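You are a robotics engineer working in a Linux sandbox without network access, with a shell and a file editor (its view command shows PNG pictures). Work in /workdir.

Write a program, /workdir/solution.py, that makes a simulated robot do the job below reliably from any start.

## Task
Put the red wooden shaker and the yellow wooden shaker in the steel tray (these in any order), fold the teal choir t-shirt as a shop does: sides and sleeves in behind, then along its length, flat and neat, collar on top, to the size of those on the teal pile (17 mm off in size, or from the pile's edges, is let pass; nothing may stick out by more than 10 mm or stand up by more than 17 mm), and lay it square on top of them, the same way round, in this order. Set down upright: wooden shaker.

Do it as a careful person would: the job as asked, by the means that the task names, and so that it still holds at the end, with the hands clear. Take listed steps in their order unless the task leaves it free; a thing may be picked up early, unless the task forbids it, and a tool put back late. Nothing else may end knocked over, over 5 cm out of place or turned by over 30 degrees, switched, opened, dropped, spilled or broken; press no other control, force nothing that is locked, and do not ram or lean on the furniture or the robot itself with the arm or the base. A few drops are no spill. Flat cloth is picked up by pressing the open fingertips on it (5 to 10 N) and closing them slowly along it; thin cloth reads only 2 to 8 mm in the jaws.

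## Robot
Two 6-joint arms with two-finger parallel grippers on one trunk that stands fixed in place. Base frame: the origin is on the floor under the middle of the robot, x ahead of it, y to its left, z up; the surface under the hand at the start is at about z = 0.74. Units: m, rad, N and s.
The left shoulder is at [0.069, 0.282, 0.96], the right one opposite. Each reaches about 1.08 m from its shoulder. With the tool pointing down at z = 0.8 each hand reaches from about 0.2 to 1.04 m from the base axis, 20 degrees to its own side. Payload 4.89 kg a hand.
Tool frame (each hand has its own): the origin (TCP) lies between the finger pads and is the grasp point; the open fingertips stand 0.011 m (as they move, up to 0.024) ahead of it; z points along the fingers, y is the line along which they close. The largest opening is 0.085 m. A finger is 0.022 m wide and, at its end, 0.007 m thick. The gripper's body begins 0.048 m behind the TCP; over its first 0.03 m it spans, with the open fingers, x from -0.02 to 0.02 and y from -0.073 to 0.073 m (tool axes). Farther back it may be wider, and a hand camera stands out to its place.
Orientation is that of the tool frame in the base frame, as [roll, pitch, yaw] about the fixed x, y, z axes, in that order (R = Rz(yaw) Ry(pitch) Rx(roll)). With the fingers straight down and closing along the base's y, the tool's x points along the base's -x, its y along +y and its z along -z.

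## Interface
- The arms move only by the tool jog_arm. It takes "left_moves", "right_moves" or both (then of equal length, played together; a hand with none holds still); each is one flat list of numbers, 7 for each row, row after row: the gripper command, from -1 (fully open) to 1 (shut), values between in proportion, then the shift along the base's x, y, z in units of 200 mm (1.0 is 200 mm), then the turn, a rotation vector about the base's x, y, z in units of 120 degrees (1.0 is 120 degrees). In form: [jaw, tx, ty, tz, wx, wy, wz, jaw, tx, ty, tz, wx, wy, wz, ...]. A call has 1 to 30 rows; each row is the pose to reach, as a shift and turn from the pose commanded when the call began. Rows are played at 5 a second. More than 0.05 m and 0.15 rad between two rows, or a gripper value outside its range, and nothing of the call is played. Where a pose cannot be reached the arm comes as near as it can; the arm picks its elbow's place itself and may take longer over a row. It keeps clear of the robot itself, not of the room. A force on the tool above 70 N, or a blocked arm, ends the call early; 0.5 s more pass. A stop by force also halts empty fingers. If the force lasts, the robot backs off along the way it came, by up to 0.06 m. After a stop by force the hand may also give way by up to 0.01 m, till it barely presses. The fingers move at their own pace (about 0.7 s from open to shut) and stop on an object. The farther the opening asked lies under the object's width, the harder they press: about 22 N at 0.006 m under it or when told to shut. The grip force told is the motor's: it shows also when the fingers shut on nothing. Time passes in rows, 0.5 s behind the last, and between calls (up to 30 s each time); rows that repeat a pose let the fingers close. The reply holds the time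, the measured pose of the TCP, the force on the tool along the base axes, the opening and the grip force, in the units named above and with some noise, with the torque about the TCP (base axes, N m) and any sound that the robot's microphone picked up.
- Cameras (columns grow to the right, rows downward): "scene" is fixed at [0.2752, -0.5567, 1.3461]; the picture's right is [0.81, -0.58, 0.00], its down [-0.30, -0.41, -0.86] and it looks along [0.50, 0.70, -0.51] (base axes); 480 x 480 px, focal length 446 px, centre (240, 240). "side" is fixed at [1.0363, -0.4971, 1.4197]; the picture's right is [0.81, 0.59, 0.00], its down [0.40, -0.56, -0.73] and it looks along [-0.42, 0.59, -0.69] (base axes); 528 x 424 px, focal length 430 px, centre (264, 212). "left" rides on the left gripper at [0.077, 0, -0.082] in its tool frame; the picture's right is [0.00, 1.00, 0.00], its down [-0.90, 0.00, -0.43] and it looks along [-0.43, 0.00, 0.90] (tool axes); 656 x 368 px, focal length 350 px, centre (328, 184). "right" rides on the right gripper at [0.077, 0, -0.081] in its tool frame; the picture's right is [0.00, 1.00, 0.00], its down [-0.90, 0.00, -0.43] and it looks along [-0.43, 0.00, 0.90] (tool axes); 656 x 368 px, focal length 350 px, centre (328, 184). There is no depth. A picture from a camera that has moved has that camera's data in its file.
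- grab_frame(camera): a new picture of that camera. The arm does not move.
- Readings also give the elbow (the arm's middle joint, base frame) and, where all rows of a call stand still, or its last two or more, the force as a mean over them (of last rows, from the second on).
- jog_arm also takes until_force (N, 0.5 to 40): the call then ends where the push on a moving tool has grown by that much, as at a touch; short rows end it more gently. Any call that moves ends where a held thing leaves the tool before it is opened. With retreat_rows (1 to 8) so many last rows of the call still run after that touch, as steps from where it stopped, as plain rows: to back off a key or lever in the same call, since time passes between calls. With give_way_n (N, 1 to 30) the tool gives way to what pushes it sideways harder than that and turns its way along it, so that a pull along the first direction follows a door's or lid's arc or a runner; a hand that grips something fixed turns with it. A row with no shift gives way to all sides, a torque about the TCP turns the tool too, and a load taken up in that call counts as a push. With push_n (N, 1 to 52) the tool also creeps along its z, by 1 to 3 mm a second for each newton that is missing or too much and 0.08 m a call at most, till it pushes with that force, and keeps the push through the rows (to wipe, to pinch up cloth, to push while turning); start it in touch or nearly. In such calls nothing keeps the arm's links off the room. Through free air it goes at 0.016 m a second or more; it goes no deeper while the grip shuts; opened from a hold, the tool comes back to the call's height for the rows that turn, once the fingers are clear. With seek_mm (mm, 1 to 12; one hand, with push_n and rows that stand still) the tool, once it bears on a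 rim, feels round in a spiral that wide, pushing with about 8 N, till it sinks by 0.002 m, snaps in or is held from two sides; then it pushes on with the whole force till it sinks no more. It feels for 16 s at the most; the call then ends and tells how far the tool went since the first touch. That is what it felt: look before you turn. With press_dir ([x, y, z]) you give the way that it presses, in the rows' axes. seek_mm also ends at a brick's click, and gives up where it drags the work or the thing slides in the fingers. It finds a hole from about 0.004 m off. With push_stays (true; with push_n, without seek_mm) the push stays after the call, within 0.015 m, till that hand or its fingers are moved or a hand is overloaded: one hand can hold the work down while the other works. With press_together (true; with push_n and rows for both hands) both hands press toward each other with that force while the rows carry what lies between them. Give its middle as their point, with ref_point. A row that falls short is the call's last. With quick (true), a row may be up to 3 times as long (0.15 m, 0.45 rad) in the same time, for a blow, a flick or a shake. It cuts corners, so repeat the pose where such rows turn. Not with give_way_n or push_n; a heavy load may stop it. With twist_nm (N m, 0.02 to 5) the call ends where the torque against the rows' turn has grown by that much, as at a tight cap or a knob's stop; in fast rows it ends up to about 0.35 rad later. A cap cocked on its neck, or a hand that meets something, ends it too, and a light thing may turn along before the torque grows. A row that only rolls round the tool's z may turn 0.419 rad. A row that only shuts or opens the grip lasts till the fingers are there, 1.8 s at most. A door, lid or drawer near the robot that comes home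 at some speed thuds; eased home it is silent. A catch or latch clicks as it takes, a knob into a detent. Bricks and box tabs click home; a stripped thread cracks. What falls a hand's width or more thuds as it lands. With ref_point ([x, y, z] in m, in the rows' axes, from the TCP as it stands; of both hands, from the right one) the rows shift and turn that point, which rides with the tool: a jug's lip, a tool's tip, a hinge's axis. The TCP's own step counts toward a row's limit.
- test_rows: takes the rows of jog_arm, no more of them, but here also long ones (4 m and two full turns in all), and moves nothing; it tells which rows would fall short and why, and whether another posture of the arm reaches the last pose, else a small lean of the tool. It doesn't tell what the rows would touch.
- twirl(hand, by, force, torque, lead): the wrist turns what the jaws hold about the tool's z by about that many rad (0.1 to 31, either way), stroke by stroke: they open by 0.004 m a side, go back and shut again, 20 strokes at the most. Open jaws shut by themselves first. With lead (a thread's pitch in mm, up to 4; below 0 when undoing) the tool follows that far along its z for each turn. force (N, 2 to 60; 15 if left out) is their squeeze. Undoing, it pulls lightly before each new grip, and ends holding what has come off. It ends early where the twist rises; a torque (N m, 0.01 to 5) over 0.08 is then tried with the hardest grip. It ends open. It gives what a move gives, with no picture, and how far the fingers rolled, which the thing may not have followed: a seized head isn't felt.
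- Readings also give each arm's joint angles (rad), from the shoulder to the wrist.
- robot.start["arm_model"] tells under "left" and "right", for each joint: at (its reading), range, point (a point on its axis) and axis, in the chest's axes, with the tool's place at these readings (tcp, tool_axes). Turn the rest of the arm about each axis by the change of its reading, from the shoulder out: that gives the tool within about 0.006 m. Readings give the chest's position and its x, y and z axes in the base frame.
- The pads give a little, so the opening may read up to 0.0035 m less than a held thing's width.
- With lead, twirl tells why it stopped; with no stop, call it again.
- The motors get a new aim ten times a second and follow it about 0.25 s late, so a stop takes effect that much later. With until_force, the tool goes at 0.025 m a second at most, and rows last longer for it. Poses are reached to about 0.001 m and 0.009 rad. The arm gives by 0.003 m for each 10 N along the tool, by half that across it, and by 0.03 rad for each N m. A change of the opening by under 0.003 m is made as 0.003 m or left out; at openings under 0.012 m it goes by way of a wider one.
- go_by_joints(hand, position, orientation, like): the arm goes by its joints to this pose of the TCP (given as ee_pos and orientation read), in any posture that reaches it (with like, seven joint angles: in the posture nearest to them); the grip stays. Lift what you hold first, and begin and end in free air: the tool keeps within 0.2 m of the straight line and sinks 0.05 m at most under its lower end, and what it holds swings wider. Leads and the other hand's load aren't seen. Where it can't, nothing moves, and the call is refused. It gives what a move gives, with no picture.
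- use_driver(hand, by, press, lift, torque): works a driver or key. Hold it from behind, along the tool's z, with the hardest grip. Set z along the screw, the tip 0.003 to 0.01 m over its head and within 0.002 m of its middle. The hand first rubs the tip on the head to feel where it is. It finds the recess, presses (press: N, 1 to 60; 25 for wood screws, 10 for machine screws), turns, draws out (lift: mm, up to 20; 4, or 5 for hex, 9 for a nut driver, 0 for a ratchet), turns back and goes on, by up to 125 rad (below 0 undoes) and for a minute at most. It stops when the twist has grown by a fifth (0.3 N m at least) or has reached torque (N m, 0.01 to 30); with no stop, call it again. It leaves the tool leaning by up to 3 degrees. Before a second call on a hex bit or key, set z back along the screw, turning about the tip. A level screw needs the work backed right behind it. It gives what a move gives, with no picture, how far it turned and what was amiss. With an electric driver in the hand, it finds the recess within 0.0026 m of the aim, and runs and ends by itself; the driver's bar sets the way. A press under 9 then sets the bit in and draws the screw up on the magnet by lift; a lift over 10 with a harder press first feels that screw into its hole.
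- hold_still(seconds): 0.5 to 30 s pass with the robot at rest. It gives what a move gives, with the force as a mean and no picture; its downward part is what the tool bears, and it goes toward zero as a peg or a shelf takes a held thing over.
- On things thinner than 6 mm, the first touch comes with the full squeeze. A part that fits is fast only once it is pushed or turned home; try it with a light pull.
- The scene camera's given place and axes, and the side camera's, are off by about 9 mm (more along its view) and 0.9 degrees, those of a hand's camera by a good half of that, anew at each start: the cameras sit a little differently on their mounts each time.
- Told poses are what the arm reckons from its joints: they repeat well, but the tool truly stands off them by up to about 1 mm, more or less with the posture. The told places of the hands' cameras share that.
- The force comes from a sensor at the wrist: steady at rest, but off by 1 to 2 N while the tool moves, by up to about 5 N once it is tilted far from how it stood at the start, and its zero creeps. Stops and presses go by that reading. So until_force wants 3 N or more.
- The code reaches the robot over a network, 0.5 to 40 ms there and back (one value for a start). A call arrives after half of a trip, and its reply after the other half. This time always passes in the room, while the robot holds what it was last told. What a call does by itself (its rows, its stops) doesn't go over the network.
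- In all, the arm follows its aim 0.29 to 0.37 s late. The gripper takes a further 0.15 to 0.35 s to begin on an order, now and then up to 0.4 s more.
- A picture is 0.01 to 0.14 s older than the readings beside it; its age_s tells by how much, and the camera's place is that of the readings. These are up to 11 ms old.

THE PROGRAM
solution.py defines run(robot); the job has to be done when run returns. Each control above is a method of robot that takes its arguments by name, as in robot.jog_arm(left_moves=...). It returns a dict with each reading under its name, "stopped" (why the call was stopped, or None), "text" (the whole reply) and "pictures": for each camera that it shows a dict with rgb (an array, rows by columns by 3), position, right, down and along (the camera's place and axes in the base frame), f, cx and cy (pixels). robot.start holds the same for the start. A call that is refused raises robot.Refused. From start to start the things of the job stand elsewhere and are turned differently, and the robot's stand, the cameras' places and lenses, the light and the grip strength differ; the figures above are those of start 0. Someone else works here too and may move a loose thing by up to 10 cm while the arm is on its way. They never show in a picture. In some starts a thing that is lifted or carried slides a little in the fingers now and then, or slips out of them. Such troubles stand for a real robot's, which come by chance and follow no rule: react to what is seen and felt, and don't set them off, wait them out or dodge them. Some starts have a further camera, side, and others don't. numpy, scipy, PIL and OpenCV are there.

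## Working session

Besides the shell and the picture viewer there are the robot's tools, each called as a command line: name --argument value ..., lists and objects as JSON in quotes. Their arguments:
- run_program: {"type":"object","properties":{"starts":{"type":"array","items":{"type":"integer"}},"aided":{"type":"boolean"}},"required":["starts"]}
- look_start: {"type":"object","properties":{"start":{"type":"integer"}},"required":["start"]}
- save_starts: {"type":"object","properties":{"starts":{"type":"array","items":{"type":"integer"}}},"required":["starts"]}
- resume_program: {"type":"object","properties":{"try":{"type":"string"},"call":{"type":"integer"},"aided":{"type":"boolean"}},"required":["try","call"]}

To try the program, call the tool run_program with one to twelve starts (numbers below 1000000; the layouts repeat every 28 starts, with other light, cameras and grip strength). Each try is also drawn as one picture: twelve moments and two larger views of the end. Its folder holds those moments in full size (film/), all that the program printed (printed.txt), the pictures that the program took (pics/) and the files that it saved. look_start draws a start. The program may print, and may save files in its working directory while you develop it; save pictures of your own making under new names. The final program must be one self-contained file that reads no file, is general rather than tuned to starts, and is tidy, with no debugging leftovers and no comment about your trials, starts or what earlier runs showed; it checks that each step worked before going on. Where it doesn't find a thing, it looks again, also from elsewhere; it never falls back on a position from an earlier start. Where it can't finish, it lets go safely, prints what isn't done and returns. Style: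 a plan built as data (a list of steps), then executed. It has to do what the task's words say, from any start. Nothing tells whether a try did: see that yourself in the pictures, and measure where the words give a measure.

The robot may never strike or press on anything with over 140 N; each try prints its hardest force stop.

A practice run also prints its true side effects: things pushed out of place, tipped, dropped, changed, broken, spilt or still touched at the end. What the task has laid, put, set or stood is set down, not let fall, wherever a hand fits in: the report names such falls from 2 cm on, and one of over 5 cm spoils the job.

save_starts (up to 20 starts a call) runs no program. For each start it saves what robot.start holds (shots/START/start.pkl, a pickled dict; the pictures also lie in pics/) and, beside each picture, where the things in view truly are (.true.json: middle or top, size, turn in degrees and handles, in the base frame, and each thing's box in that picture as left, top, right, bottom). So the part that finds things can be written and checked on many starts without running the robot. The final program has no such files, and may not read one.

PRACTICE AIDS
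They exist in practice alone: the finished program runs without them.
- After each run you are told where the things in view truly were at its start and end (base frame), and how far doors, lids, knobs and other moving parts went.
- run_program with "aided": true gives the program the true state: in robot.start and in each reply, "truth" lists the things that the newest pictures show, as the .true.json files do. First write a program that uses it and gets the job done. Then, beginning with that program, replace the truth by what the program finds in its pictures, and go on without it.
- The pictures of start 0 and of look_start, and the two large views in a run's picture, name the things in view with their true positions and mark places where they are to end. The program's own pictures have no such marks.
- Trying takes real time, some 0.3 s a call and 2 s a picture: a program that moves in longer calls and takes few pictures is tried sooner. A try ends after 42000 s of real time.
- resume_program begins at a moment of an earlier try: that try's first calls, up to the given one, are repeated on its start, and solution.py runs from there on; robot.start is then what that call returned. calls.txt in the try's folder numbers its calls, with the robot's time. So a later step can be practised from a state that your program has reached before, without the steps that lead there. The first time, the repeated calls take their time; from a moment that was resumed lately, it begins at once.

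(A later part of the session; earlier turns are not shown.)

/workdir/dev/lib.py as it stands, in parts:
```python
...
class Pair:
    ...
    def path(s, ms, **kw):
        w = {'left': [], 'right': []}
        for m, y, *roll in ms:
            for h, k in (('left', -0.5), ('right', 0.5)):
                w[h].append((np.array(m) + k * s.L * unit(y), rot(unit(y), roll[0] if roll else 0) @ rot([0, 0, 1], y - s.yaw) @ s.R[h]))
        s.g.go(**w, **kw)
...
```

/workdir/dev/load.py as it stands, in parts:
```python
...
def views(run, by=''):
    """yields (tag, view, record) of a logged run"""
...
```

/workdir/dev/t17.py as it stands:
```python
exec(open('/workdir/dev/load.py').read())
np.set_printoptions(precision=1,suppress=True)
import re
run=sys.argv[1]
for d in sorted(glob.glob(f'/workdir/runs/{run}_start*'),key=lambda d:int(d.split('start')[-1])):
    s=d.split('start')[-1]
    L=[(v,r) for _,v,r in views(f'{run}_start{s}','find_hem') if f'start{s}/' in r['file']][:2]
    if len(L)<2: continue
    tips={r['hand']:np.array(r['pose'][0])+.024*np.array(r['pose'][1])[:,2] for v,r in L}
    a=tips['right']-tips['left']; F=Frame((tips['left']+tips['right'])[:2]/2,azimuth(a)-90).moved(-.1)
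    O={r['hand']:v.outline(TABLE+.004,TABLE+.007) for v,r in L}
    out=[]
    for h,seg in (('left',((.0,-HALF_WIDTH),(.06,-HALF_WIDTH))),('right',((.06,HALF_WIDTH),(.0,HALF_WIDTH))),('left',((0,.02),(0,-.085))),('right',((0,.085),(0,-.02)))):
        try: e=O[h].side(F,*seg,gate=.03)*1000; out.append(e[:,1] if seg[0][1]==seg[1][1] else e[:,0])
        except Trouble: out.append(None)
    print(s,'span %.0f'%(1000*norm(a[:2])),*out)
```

View /workdir/dev/m.png

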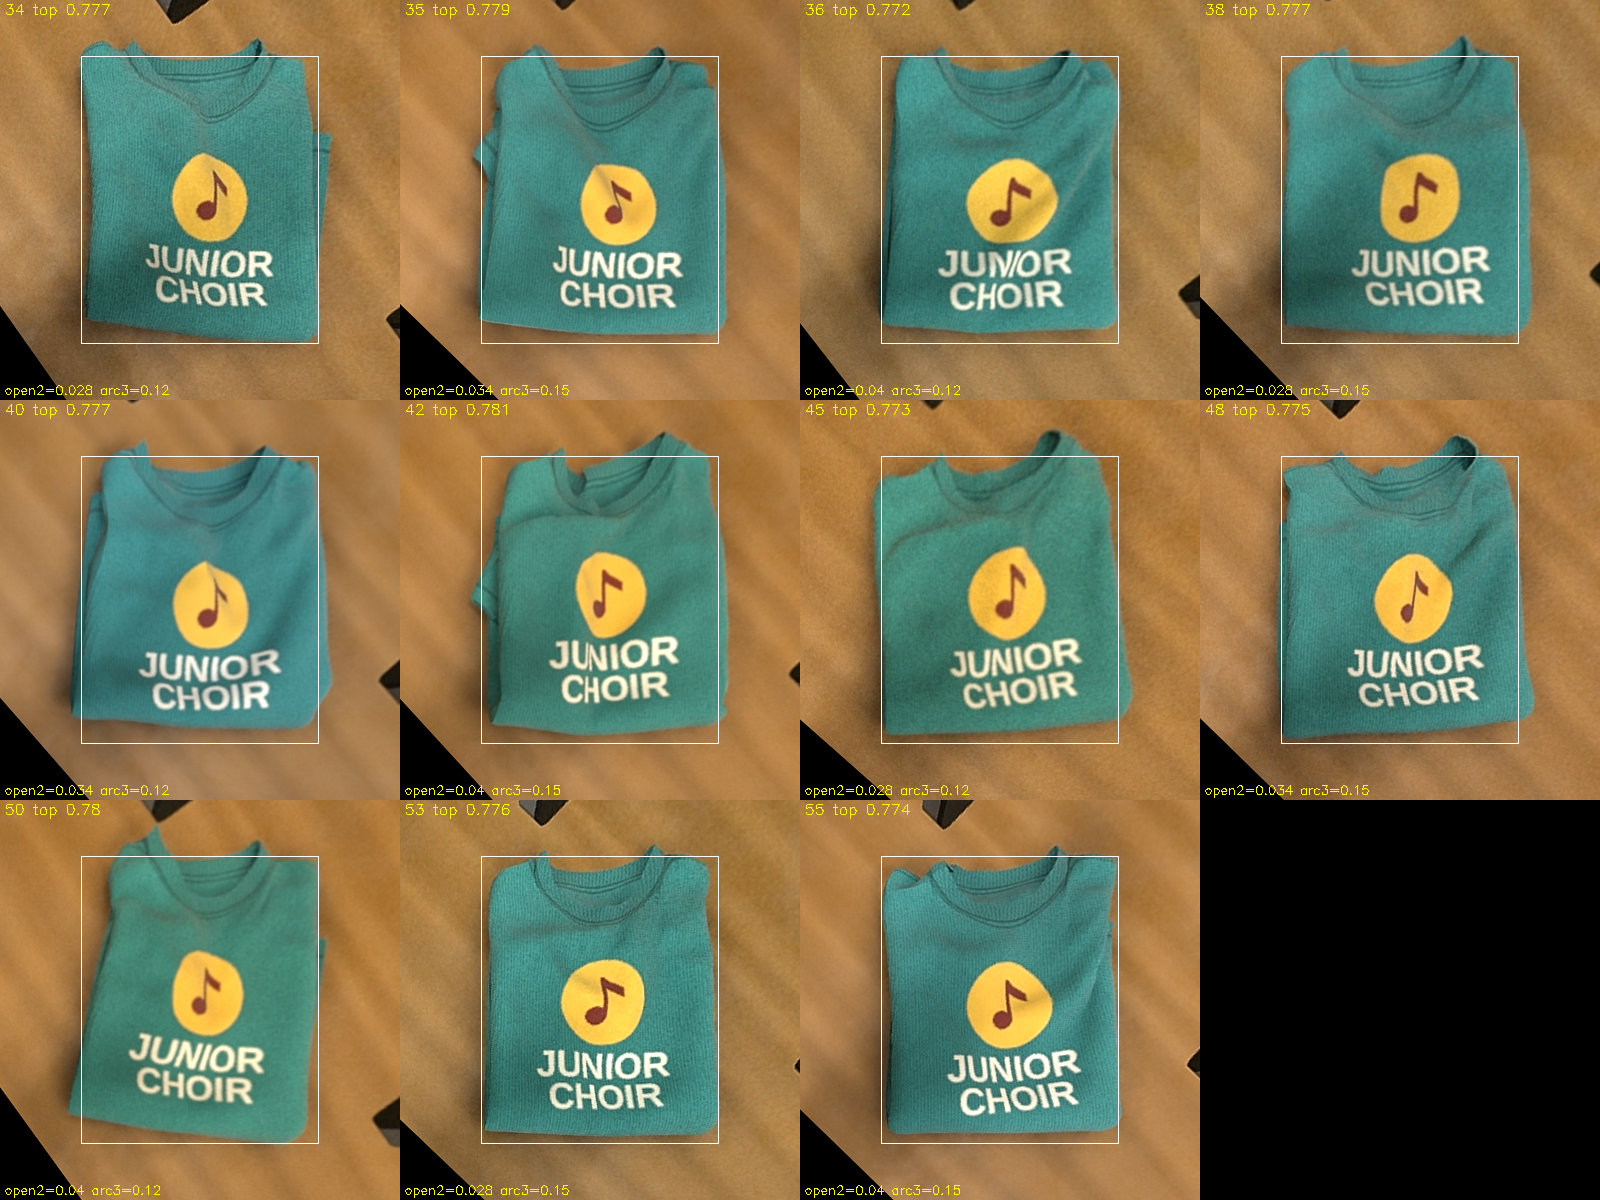

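```bash
cd /workdir && for s in 34 35 36 38 40 42 45 48 50 53 55; do echo -n "$s "; grep -h "  hem " runs/028_start$s/log.txt | tr -s ' ' | tr '\n' ' '; grep -h "fold_length/pinch" runs/028_start$s/log.txt | grep -o "w=[0-9.]*" | tr '\n' ' ';  grep -h "lay_on_pile/pinch" runs/028_start$s/log.txt | grep -o "w=[0-9.]*" | tr '\n' ' '; echo; done; python3 dev/t17.py 028; grep -n "pinch t=" runs/028_start55/log.txt | cut -c1-220; python3 - <<'E'
import cv2,glob,numpy as np,json,os
ims=[]
for s in (34,35,36,42,50,53):
    d=f'/workdir/runs/028_start{s}'
    fs=[f for f in sorted(glob.glob(d+'/pics/*.png')) if not os.path.basename(f).startswith('000')]
    L=[(f,r) for f,r in zip(fs,map(json.loads,open(d+'/views.txt'))) if 'find_hem' in r['by']]
    for f,r in L[:2]:
        im=cv2.resize(cv2.convertScaleAbs(cv2.imread(f),alpha=1.5),None,fx=.6,fy=.6,interpolation=cv2.INTER_AREA); cv2.putText(im,f"{s} {r['hand']}",(4,14),0,.5,(0,255,255)); ims.append(im)
cv2.imwrite('/workdir/dev/m.png',np.vstack([np.hstack(ims[i:i+4]) for i in range(0,12,4)]))
E
```

```text
34  hem [0.0137 0.0101] w=0.0035 w=0.0059 w=0.0077 w=0.0084 
35  hem [0.0167 0.0043] w=0.004 w=0.0061 w=0.0076 w=0.0097 
36  hem [0.0117 0.0028] w=0.0036 w=0.0036 w=0.0069 w=0.0075 
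38  hem [0.0097 0.0115] w=0.003 w=0.0065 w=0.0076 w=0.0087 
40  hem [0.0096 0.0122] w=0.0035 w=0.0045 w=0.008 w=0.008 
42  hem [0.0148 0.0104] w=0.0032 w=0.0044 w=0.0083 w=0.0077 
45  hem [0.0167 0.0148] w=0.0036 w=0.0068 w=0.0079 w=0.0094 
48  hem [0.0141 0.0146] w=0.0037 w=0.0044 w=0.0111 w=0.0089 
50  hem [0.0142 0.0073] w=0.003 w=0.0046 w=0.0076 w=0.008 
53  hem [ 0.0127 -0.0046] w=0.0039 w=0.0048 w=0.0081 w=0.0087 
55  hem [0.0124 0.0039] w=0.0019 w=0.0067 w=0.0422 w=0.0041 w=0.007 w=0.0078 
34 span 163 [-83.7 -84.6] [101.1  99.8] [15.5  9.8] [11.9 14.9]
35 span 163 [-81.5 -96.2] [97.3 95.5] [17.8 13.7] [15.5 16.4]
36 span 164 [-83.9 -85.5] [93.6 95. ] [13.4  9.2] [11.5 11.7]
38 span 163 [-83.1 -85.3] [102.2 100.2] [11.7  6.7] [12.1  8. ]
40 span 165 [-80.7 -84.3] [105.2 109.2] [10.2 -1.5] [14.2 10.9]
42 span 164 [-77.2 -80. ] [102.4 101.9] [16.3  8.9] [16.1 16.3]
45 span 164 [-75.2 -83.4] [105.8 104.9] [21.7 13. ] [16.6 18.6]
48 span 164 [-73.6 -78.4] [105.4 103.2] [16.5 10.9] [15.7 16.3]
50 span 165 [-83.2 -85.7] [98.2 96.8] [16. 10.] [14.7 15.1]
53 span 163 [-94.8 -94.5] [86.6 83.7] [11.6 12.7] [ 9.9 13.5]
55 span 163 [-81.6 -82.6] [89.4 84.5] [16.8  7. ] [14.8 11.5]
99:[78] fold_first_side/pinch t=107.3 real=247 l: [ 0.632 -0.421  0.748] y=-27 l=31 w=0.0033 F=[0.6, 1.4, 7.2] 
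102:[81] fold_first_side/pinch t=115.8 real=426 r: [ 1.011 -0.406  0.744] y=3 l=9 w=0.0037 F=[-1.4, 1.2, 7.9] 
117:[93] fold_second_side/pinch t=151.4 real=973 l: [ 0.744 -0.057  0.742] y=-94 l=1 w=0.0081 F=[1.3, -0.4, 7.0] r: [ 0.633 -0.362  0.742] y=-95 l=1 w=0.0037 F=[1.4, 0.6, 6.5] 
143:[113] fold_length/pinch t=198.2 real=1715 l: [ 0.635 -0.361  0.747] y=-44 l=22 w=0.0019 F=[1.2, 1.1, 6.8] r: [ 0.741 -0.475  0.745] y=-44 l=0 w=0.0067 F=[0.0, 0.3, 6.0] 
144:[114] fold_length/pinch t=200.5 real=1786 l: [ 0.635 -0.361  0.748] y=-44 l=22 w=0.0422 F=[0.3, -0.2, 0.4] 
146:[116] fold_length/pinch t=206.1 real=1961 l: [ 0.635 -0.362  0.747] y=-44 l=23 w=0.0041 F=[0.9, 0.1, 7.3] 
197:[152] lay_on_pile/pinch t=275.9 real=3250 l: [ 0.809 -0.162  0.749] y=-61 l=22 w=0.007 F=[2.1, 0.4, 7.2] r: [ 0.877 -0.285  0.747] y=-62 l=13 w=0.0078 F=[2.0, 1.8, 7.5] 
```

View /workdir/dev/m.png

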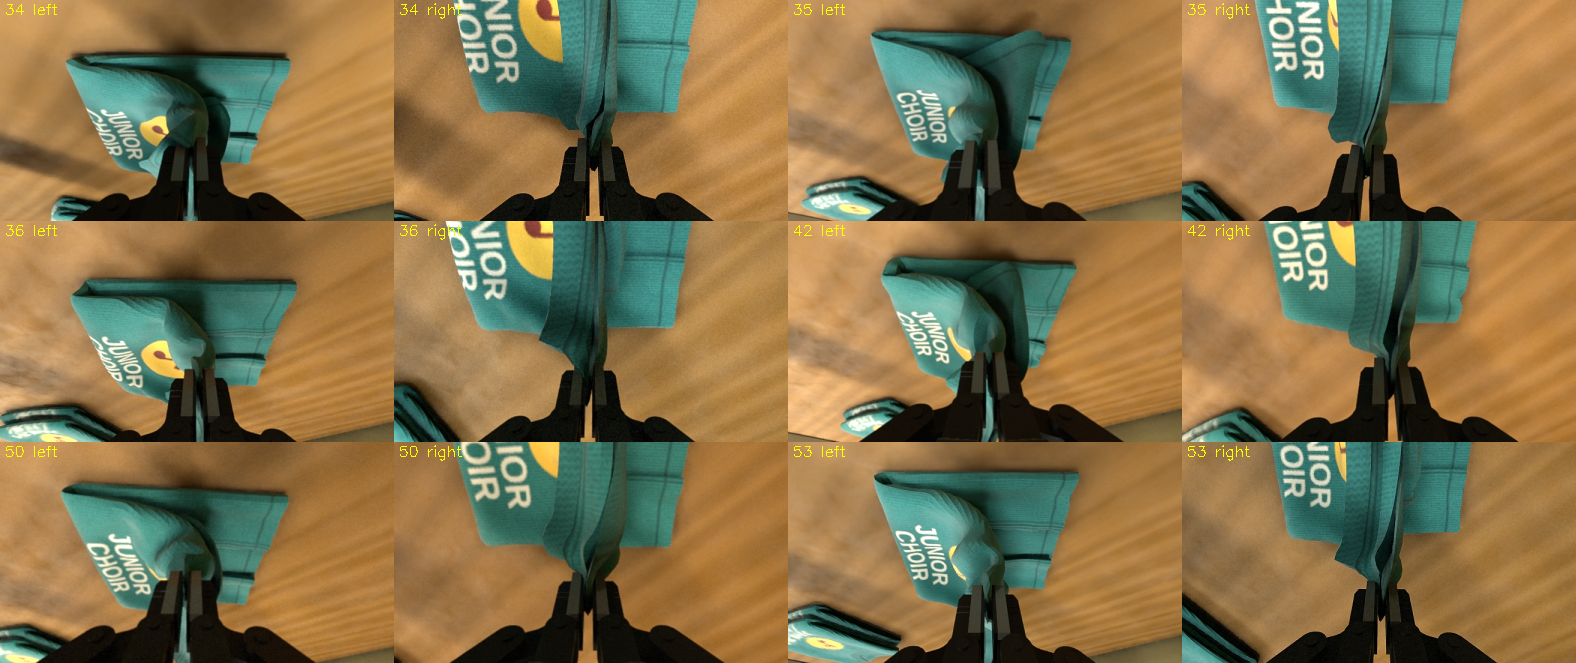

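```bash
cd /workdir && wc -l src/*.py dev/*.py
```

```text
    74 src/a_base.py
   211 src/b_see.py
   103 src/c_things.py
   112 src/c_wear.py
   148 src/d_arms.py
    90 src/e_look.py
   169 src/f_shakers.py
   264 src/g_cloth.py
    77 src/z_plan.py
    53 dev/dbg.py
    22 dev/e1.py
     4 dev/e10.py
     8 dev/e11.py
    37 dev/e2.py
    37 dev/e3.py
    23 dev/e4.py
    21 dev/e5.py
    25 dev/e6.py
    18 dev/e7.py
    10 dev/e8.py
     8 dev/e9.py
    24 dev/fin.py
    29 dev/hm.py
    15 dev/k1.py
    36 dev/k2.py
    15 dev/k3.py
     5 dev/k4.py
     9 dev/k5.py
    47 dev/kin.py
    12 dev/lay.py
   160 dev/lib.py
    39 dev/lib2.py
    29 dev/load.py
    18 dev/mont.py
    21 dev/o.py
    23 dev/outl.py
    20 dev/res.py
    28 dev/st.py
    13 dev/summ.py
    12 dev/survey.py
    26 dev/sv.py
    14 dev/t1.py
    20 dev/t10.py
    14 dev/t11.py
    14 dev/t12.py
    10 dev/t13.py
    13 dev/t14.py
    29 dev/t15.py
    16 dev/t16.py
    16 dev/t17.py
    12 dev/t18.py
    10 dev/t2.py
    19 dev/t3.py
    16 dev/t4.py
    22 dev/t5.py
    16 dev/t6.py
    25 dev/t7.py
    21 dev/t8.py
    19 dev/t9.py
    20 dev/tab.py
    10 dev/v.py
    85 dev/x1.py
    78 dev/x2.py
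  2594 total
```

```bash
cd /workdir && cat src/g_cloth.py src/z_plan.py
```

```text
# ---------------------------------------------------------------- handling cloth

EMPTY_JAWS = 0.0012


@dataclass
class Grip:
    """Where a hand is to press on cloth, and the least that its jaws read when they have taken all layers.

    The fingers close across the yaw and lean along it as reach demands.
    """
    point: np.ndarray
    yaw: float
    opening: float
    height: float = 0.0005
    lean: np.ndarray = None
    least: float = 0.002

    def aim(self, hand, above=0.0):
        lean = min(stance(hand, self.point, self.yaw), 35) * unit(self.yaw) if self.lean is None else self.lean
        z = TABLE + self.height + 0.011 * np.sin(np.radians(norm(lean))) + above
        return Aim(at(self.point, z), self.yaw, lean, self.opening)


def approach(arms, grips, heights):
    arms.move({hand: [grip.aim(hand, above) for above in heights] for hand, grip in grips.items()})


def pinch(arms, grips):
    """Presses the open fingertips on the cloth and closes them slowly along it. Too thin a bite is taken anew."""
    approach(arms, grips, (0.08, 0.03, 0))
    for retries in (2, 1, 0):
        arms.move({hand: [Aim(arms.tip(hand) + (-1) ** row * at(0.0003 * unit(grip.yaw), 0),
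                              opening=grip.opening * max(1 - row / 4, 0)) for row in range(1, 8)]
                   for hand, grip in grips.items()}, push_n=7, press_dir=DOWN)
        grips = {hand: replace(grip, opening=grip.opening + 0.01) for hand, grip in grips.items()
                 if arms.width(hand) < grip.least}
        if not grips or not retries:
            return check_hold(arms, grips)
        arms.grip(**{hand: grip.opening - 0.01 for hand, grip in grips.items()})
        approach(arms, grips, (0.015, 0))


def check_hold(arms, hands):
    for hand in hands:
        if arms.width(hand) < EMPTY_JAWS:
            raise Trouble(f'the {hand} hand has no cloth in it')


def carry(arms, hands, frame, stations, upright=False, **options):
    """Moves hands as if they were fixed to the frame, which goes through stations of (frame, height)."""
    ways = {}
    for hand in hands:
        state = arms.state(hand)
        ways[hand] = [Aim(at(goal.world(frame.local(state[:2])), state[2] if z is None else z),
                          state[3] + goal.heading - frame.heading, state[4:6] * (1 - upright * (index + 1) / len(stations)))
                      for index, (goal, z) in enumerate(stations)]
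    arms.move(ways, **options)


def between(frame, goal, count):
    """Frames that lead from one to the other in even steps."""
    return [Frame(frame.origin + share * (goal.origin - frame.origin), frame.heading + share * (goal.heading - frame.heading))
            for share in np.arange(1, count + 1) / count]


def slide(arms, grips, start, end):
    """Slides what lies under the open fingers over the table, as if it were fixed to a frame that goes from start to end."""
    approach(arms, grips, (0.08, 0.012))
    for hand in grips:
        if not arms.shift([hand], up(-0.04), until_force=3):
            raise Trouble(f'the {hand} hand did not touch the shirt')
    carry(arms, grips, start, [(frame, None) for frame in between(start, end, 6)], speed=0.1, push_n=3, press_dir=DOWN)
    arms.shift(grips, up(0.06))


def brush_off(arms, way, reach):
    """Lets go of an edge that has been folded over, and brushes it out flat the way it came."""
    arms.move({hand: [Aim(arms.tip(hand) + at(0.015 * way, 0), opening=0.04)] for hand in HANDS})
    arms.move({hand: [Aim(arms.tip(hand) + at(reach * way, 0.002)), Aim(arms.tip(hand) + at(reach * way, 0.06))]
               for hand in HANDS}, speed=0.12)


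# ---------------------------------------------------------------- folding

PINCH_LINE = -0.097
TUNE = dict(bite3=0.02, sleeve=(0.338, -0.239), open2=0.028, twist2=0, slack2=0.02, sweep2=0.03, sweep3=0.03, arc3=0.135, beyond=0.004, land3=0.02,
            stretch3=0.008, bite4=0.018, lane4=0.07, open4=0.05, lean4=12, arc4=0.13, land4=0.026, tilt4=40)


def tray_side(job):
    return job.tray.world(rectangle(TRAY_LENGTH, TRAY_WIDTH))[:, 1].min()


def fold_first_side(job):
    """Lifts the shirt by its right fold line, and draws it over the table's edge so that it lands face down."""
    arms, shirt, edge = job.arms, job.shirt.frame, job.table_edge
    hem, shoulder = job.shirt.spot(0.018, PINCH_LINE), job.shirt.spot(0.397, PINCH_LINE)
    turn = next((turn for turn in (0, 10, 20) if stance('left', hem, shirt.heading - turn) <= 22), 30)
    park(arms, 'right')
    pinch(arms, {'left': Grip(hem, shirt.heading - turn, 0.036)})
    arms.move({'left': [Aim(arms.tip('left') + up(0.005), lean=33 * unit(-75))]})
    pinch(arms, {'right': Grip(shoulder, shirt.heading, 0.036)})
    arms.shift(['right'], at(0.003 * unit(shirt.heading), 0.005))

    held = Frame(hem, shirt.heading).moved(0.19)
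    lifted = Frame(held.origin + (-0.05, 0.02), held.heading - 3)
    y = tray_side(job) - 0.04 - 0.208
    hanging = Frame(np.array([edge - 0.12, y]), -90)
    rise = zip([lifted] + between(lifted, hanging, 12), np.linspace(0.81, 1.09, 13))
    carry(arms, HANDS, held, list(rise), upright=True)
    check_hold(arms, HANDS)
    wipe = [(-0.12, 0.09), (-0.04, 0.045), (0.28, 0.035), (0.35, 0.008)]
    carry(arms, HANDS, hanging, [(Frame(np.array([edge + x, y]), -90), TABLE + z) for x, z in wipe], speed=0.17)
    job.shirt = Shirt(HALF_FOLDED, Frame(np.array([edge + 0.37, y]), -90).moved(-0.208, -HALF_WIDTH))
    arms.grip(left=0.03, right=0.03)
    arms.shift(HANDS, up(0.06))


def fold_second_side(job):
    """Turns the other side over by the hem's corner and the sleeve's tip."""
    arms, shirt = job.arms, job.shirt
    frame, across = shirt.frame, unit(shirt.frame.heading + 90)
    fold = np.polyfit(*shirt.outline.side(frame, (0.37, HALF_WIDTH), (0.04, HALF_WIDTH)).T, 1)
    grips = {'left': Grip(shirt.spot(0.02, -0.15), frame.heading, 0.036),
             'right': Grip(shirt.spot(*TUNE['sleeve']), frame.heading - TUNE['twist2'], TUNE['open2'], least=0.0018)}
    pinch(arms, grips)
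    ways = {}
    for hand, slack in zip(HANDS, (0.012, TUNE['slack2'])):
        u, v = frame.local(grips[hand].point)
        radius = np.polyval(fold, u) - FOLDED_WIDTH - 0.003 - v - slack
        ways[hand] = [Aim(at(grips[hand].point + radius * (1 - np.cos(angle)) * across,
                             TABLE + 0.008 + 0.007 * angle / np.pi + 0.75 * radius * np.sin(angle)),
                          frame.heading + (grips[hand].yaw - frame.heading) * np.cos(angle))
                      for angle in np.linspace(0, np.pi, 7)[1:]]
    arms.move(ways, speed=0.15)
    job.shirt = Shirt(STRIP, frame)
    brush_off(arms, across, TUNE['sweep2'])


def slanted(job):
    """Where the strip has to lie for both hands to reach its shoulders."""
    return Frame(np.array([job.table_edge + 0.385, tray_side(job) - 0.11]), -135)


def turn_strip(job):
    frame, goal = job.shirt.frame, slanted(job)
    lean = stance('left', goal.world([0.06, -0.05]), outward('left', goal.origin)) * unit(outward('left', goal.origin))
    grips = {'left': Grip(frame.world([0.06, -0.05]), frame.heading + 75, 0.02, 0.012, lean),
             'right': Grip(frame.world([0.35, 0]), frame.heading + 180, WIDE_OPEN, 0.012)}
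    slide(job.arms, grips, frame.moved(0.22), goal.moved(0.22))
    job.shirt = Shirt(STRIP, goal)


def fold_length(job):
    """Takes both shoulders, draws the strip back within reach, and turns its collar end over onto the hem."""
    arms, shirt = job.arms, job.shirt
    frame, yaw = shirt.frame, shirt.frame.heading + 90
    lanes = dict(zip(HANDS, (-0.078, 0.078)))
    ends = {hand: shirt.outline.reach(frame, v, 0.427) for hand, v in lanes.items()}
    grips = {hand: Grip(frame.world([ends[hand] - TUNE['bite3'], v]), yaw, 0.042, 0.002, least=0.0026) for hand, v in lanes.items()}
    grips['left'].lean = max(stance('left', grips['left'].point, yaw), 22) * unit(yaw)
    pinch(arms, grips)

    start = np.mean(list(ends.values())) - TUNE['bite3']
    draw = next(draw for draw in np.arange(0.03, 0.3, 0.01) if stance('right', frame.world([draw, 0.078]), yaw, 0.8) <= 5)
    drawn = frame.moved(draw)
    arms.move({hand: [Aim(arms.tip(hand) + at(np.sign(v) * TUNE['stretch3'] / 2 * unit(yaw), 0.015))] for hand, v in lanes.items()})
    height = TUNE['arc3']
    arc = [(start, 0.025), (start - 0.03, 0.6 * height), (start - 0.1, 0.92 * height), (0.21, height), (0.1, 0.85 * height)]
    carry(arms, HANDS, frame.moved(start), [(drawn.moved(u), TABLE + z) for u, z in arc], speed=0.15)
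    check_hold(arms, HANDS)
    hem = find_hem(arms, drawn)
    carry(arms, HANDS, drawn.moved(0.1), [(hem.moved(0.03), TABLE + 0.5 * height),
                                          (hem.moved(-TUNE['beyond']), TABLE + TUNE['land3'])], speed=0.12)
    job.shirt = Shirt(PACKET, hem.moved(0.18, 0, 180))
    brush_off(arms, -unit(frame.heading), TUNE['sweep3'])


def find_hem(arms, frame):
    """The strip's frame, set on the middle of its hem as the hands see it from above."""
    left, right = (arms.look(hand).outline(TABLE + 0.004, TABLE + 0.007) for hand in HANDS)
    u = [left.offset(frame, (0, 0.02), (0, -0.085)), right.offset(frame, (0, 0.085), (0, -0.02))]
    v = [left.offset(frame, (0, -HALF_WIDTH), (0.06, -HALF_WIDTH)), right.offset(frame, (0.06, HALF_WIDTH), (0, HALF_WIDTH))]
    return frame.moved(*sum(u + v) / 2)


# ---------------------------------------------------------------- onto the pile

PILE_GAP = 0.055


def dock(job):
    """Where the pile has to stand for both hands to reach it, with room for the packet beyond its collar."""
    return Frame(np.array([job.table_edge + 0.1, min(tray_side(job) - 0.305, -0.2)]), 28).moved(-FOLDED_LENGTH / 2)


def beyond(pile):
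    return pile.moved(FOLDED_LENGTH + PILE_GAP)


def slide_packet(job, goal):
    start, end = job.shirt.frame.moved(0.1), goal.moved(0.1)
    yaw = outward('right', end.origin) + start.heading - end.heading
    slide(job.arms, {'right': Grip(start.origin, yaw, WIDE_OPEN, 0.02, UPRIGHT)}, start, end)
    job.shirt = Shirt(PACKET, goal)


def sideways_curve(start, end, side):
    """Frames that lead from one to the other and always move straight to their left (side 1) or right (-1)."""
    pace = 1.1 * side * norm(end.origin - start.origin)
    curve = CubicHermiteSpline([0, 1], [start.origin, end.origin], pace * np.array([start.axes[1], end.axes[1]]))
    return [Frame(curve(share), azimuth(side * curve(share, 1)) - 90) for share in np.linspace(0, 1, 17)]


def push_pile(job, goal):
    """Shoves the pile to the goal, with the open fingers low against its side."""
    arms = job.arms
    start, end = job.pile.frame.moved(FOLDED_LENGTH / 2), goal.moved(FOLDED_LENGTH / 2)
    side = np.sign(start.local(end.origin)[1])
    lever = np.clip(0.0004 * side * (end.heading - start.heading), 0, 0.02)
    lean = 15 if side < 0 else -stance('right', start.world([lever, -0.125]), start.heading - 90)

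    def aim(frame, gap=0.0, above=0.0):
        yaw = frame.heading + 90 * side
        z = TABLE - 0.008 + 0.011 * abs(np.sin(np.radians(lean))) + above
        return Aim(at(frame.world([lever, -side * (HALF_WIDTH + 0.009 + gap)]), z), yaw, lean * unit(yaw), WIDE_OPEN)

    arms.move({'right': [aim(start, 0.022, 0.14), aim(start, 0.022, 0.08)]})
    arms.move({'right': [aim(start, 0.022)] + [aim(frame) for frame in sideways_curve(start, end, side)]}, speed=0.12)
    job.pile = Shirt(PACKET, goal)
    arms.move({'right': [aim(end, 0.025), aim(end, 0.025, 0.12)]})


def lay_on_pile(job):
    """Takes the packet by both corners of its fold and draws it up onto the pile."""
    arms, packet, pile = job.arms, job.shirt.frame, job.pile.frame
    ahead, yaw, bite = unit(packet.heading), packet.heading - 90, TUNE['bite4']
    lanes = dict(zip(HANDS, (TUNE['lane4'], -TUNE['lane4'])))
    aside = {'left': 18 * unit(yaw), 'right': UPRIGHT}
    pinch(arms, {hand: Grip(packet.world([bite, v]), yaw, TUNE['open4'], 0.002, TUNE['lean4'] * ahead + aside[hand], 0.005)
                 for hand, v in lanes.items()})
    height = TUNE['arc4']
    way = [(packet.moved(bite), 0.03, TUNE['lean4']), (packet.moved(bite - 0.02), 0.75 * height, 15),
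           (pile.moved(0.23), height, 15), (pile.moved(0.13), height, 20), (pile.moved(0.07), 0.025 + 0.7 * height, 30),
           (pile.moved(TUNE['land4']), PILE_TOP - TABLE + 0.016, TUNE['tilt4'])]
    arms.move({hand: [Aim(at(frame.world([0, v + np.sign(v) * 0.002]), TABLE + z), frame.heading - 90, lean * ahead + aside[hand])
                      for frame, z, lean in way] for hand, v in lanes.items()}, speed=0.12)
    check_hold(arms, HANDS)
    job.shirt = Shirt(PACKET, pile)
    job.laid = True
    arms.grip(left=0.03, right=0.03)
    arms.move({hand: [Aim(arms.tip(hand) + at(-0.04 * ahead, 0.008)), Aim(arms.tip(hand) + at(-0.05 * ahead, 0.07))]
               for hand in HANDS}, speed=0.12)


def look_at_top(job):
    arms, pile = job.arms, job.pile
    park(arms, 'left')
    for yaw in pile.frame.heading + np.array([0, 70, -70])[:1 if pile.middle[1] > -0.45 else 3]:
        arms.move({'right': [vantage(pile.middle - 0.04 * unit(yaw), 0.38, yaw)]})
        arms.look('right')


# ---------------------------------------------------------------- the plan

@dataclass
class Step:
    """An action, and the looks and the check that tell whether it is still needed."""
    name: str
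    looks: list
    done: callable
    action: callable = None
    tries: int = 3


def let_go(arms):
    """Sets down whatever a hand still holds, opens both hands and lifts them clear."""
    for hand in HANDS:
        try:
            if arms.openings[hand] == SHUT:
                arms.grip(**{hand: SHUT})
                if arms.width(hand) > 0.001:
                    arms.move({hand: [Aim(at(arms.tip(hand), TABLE))]}, until_force=4)
                arms.grip(**{hand: min(arms.width(hand) + 0.025, WIDE_OPEN)})
            if arms.tip(hand)[2] < 0.89:
                arms.move({hand: [Aim(at(arms.tip(hand), 0.9))]}, speed=0.15)
        except Trouble as trouble:
            print(f'While letting go: {trouble}')


def carry_out(step, job):
    for tried in range(step.tries + 1):
        try:
            for look in step.looks:
                look(job)
            if step.done(job):
                return True
            if tried < step.tries:
                step.action(job)
        except Trouble as trouble:
            print(f'{step.name}: {trouble}')
            let_go(job.arms)
    return False


def lies_at(shirt, goal, distance, angle):
    frame = shirt.frame
    return norm(frame.origin - goal.origin) < distance and abs(wrap(frame.heading - goal.heading)) < angle


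PLAN = [
    Step('look the table over', [survey], lambda job: True),
    Step('put the shakers in the tray', [look_at_shakers], shakers_in_tray, put_shaker_in_tray, tries=10),
    Step('fold the first side in', [look_at_shirt], lambda job: job.shirt.stage >= HALF_FOLDED, fold_first_side),
    Step('fold the second side in', [look_at_shirt], lambda job: job.shirt.stage >= STRIP, fold_second_side),
    Step('turn the strip', [look_at_shirt], lambda job: lies_at(job.shirt, slanted(job), 0.03, 7), turn_strip),
    Step('fold it along its length', [look_at_shirt], lambda job: job.shirt.stage == PACKET, fold_length),
    Step('make room for the pile', [look_at_shirt], lambda job: lies_at(job.shirt, beyond(dock(job)), 0.025, 8),
         lambda job: slide_packet(job, beyond(dock(job)))),
    Step('fetch the pile', [look_at_pile], lambda job: lies_at(job.pile, dock(job), 0.05, 15),
         lambda job: push_pile(job, dock(job))),
    Step('line the shirt up with the pile', [look_at_shirt], lambda job: lies_at(job.shirt, beyond(job.pile.frame), 0.012, 4),
         lambda job: slide_packet(job, beyond(job.pile.frame))),
    Step('lay the shirt on the pile', [], lambda job: job.laid, lay_on_pile, tries=1),
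    Step('look', [look_at_top], lambda job: True),
    Step('put the pile back', [], lambda job: lies_at(job.pile, job.pile_home, 0.015, 5),
         lambda job: push_pile(job, job.pile_home)),
    Step('look', [look_at_top], lambda job: True),
]


def run(robot):
    job = Job(Arms(robot))
    for index, step in enumerate(PLAN):
        if not carry_out(step, job):
            print('Not done:', '; '.join(step.name for step in PLAN[index:]))
            return
    print('The job is done.')
```

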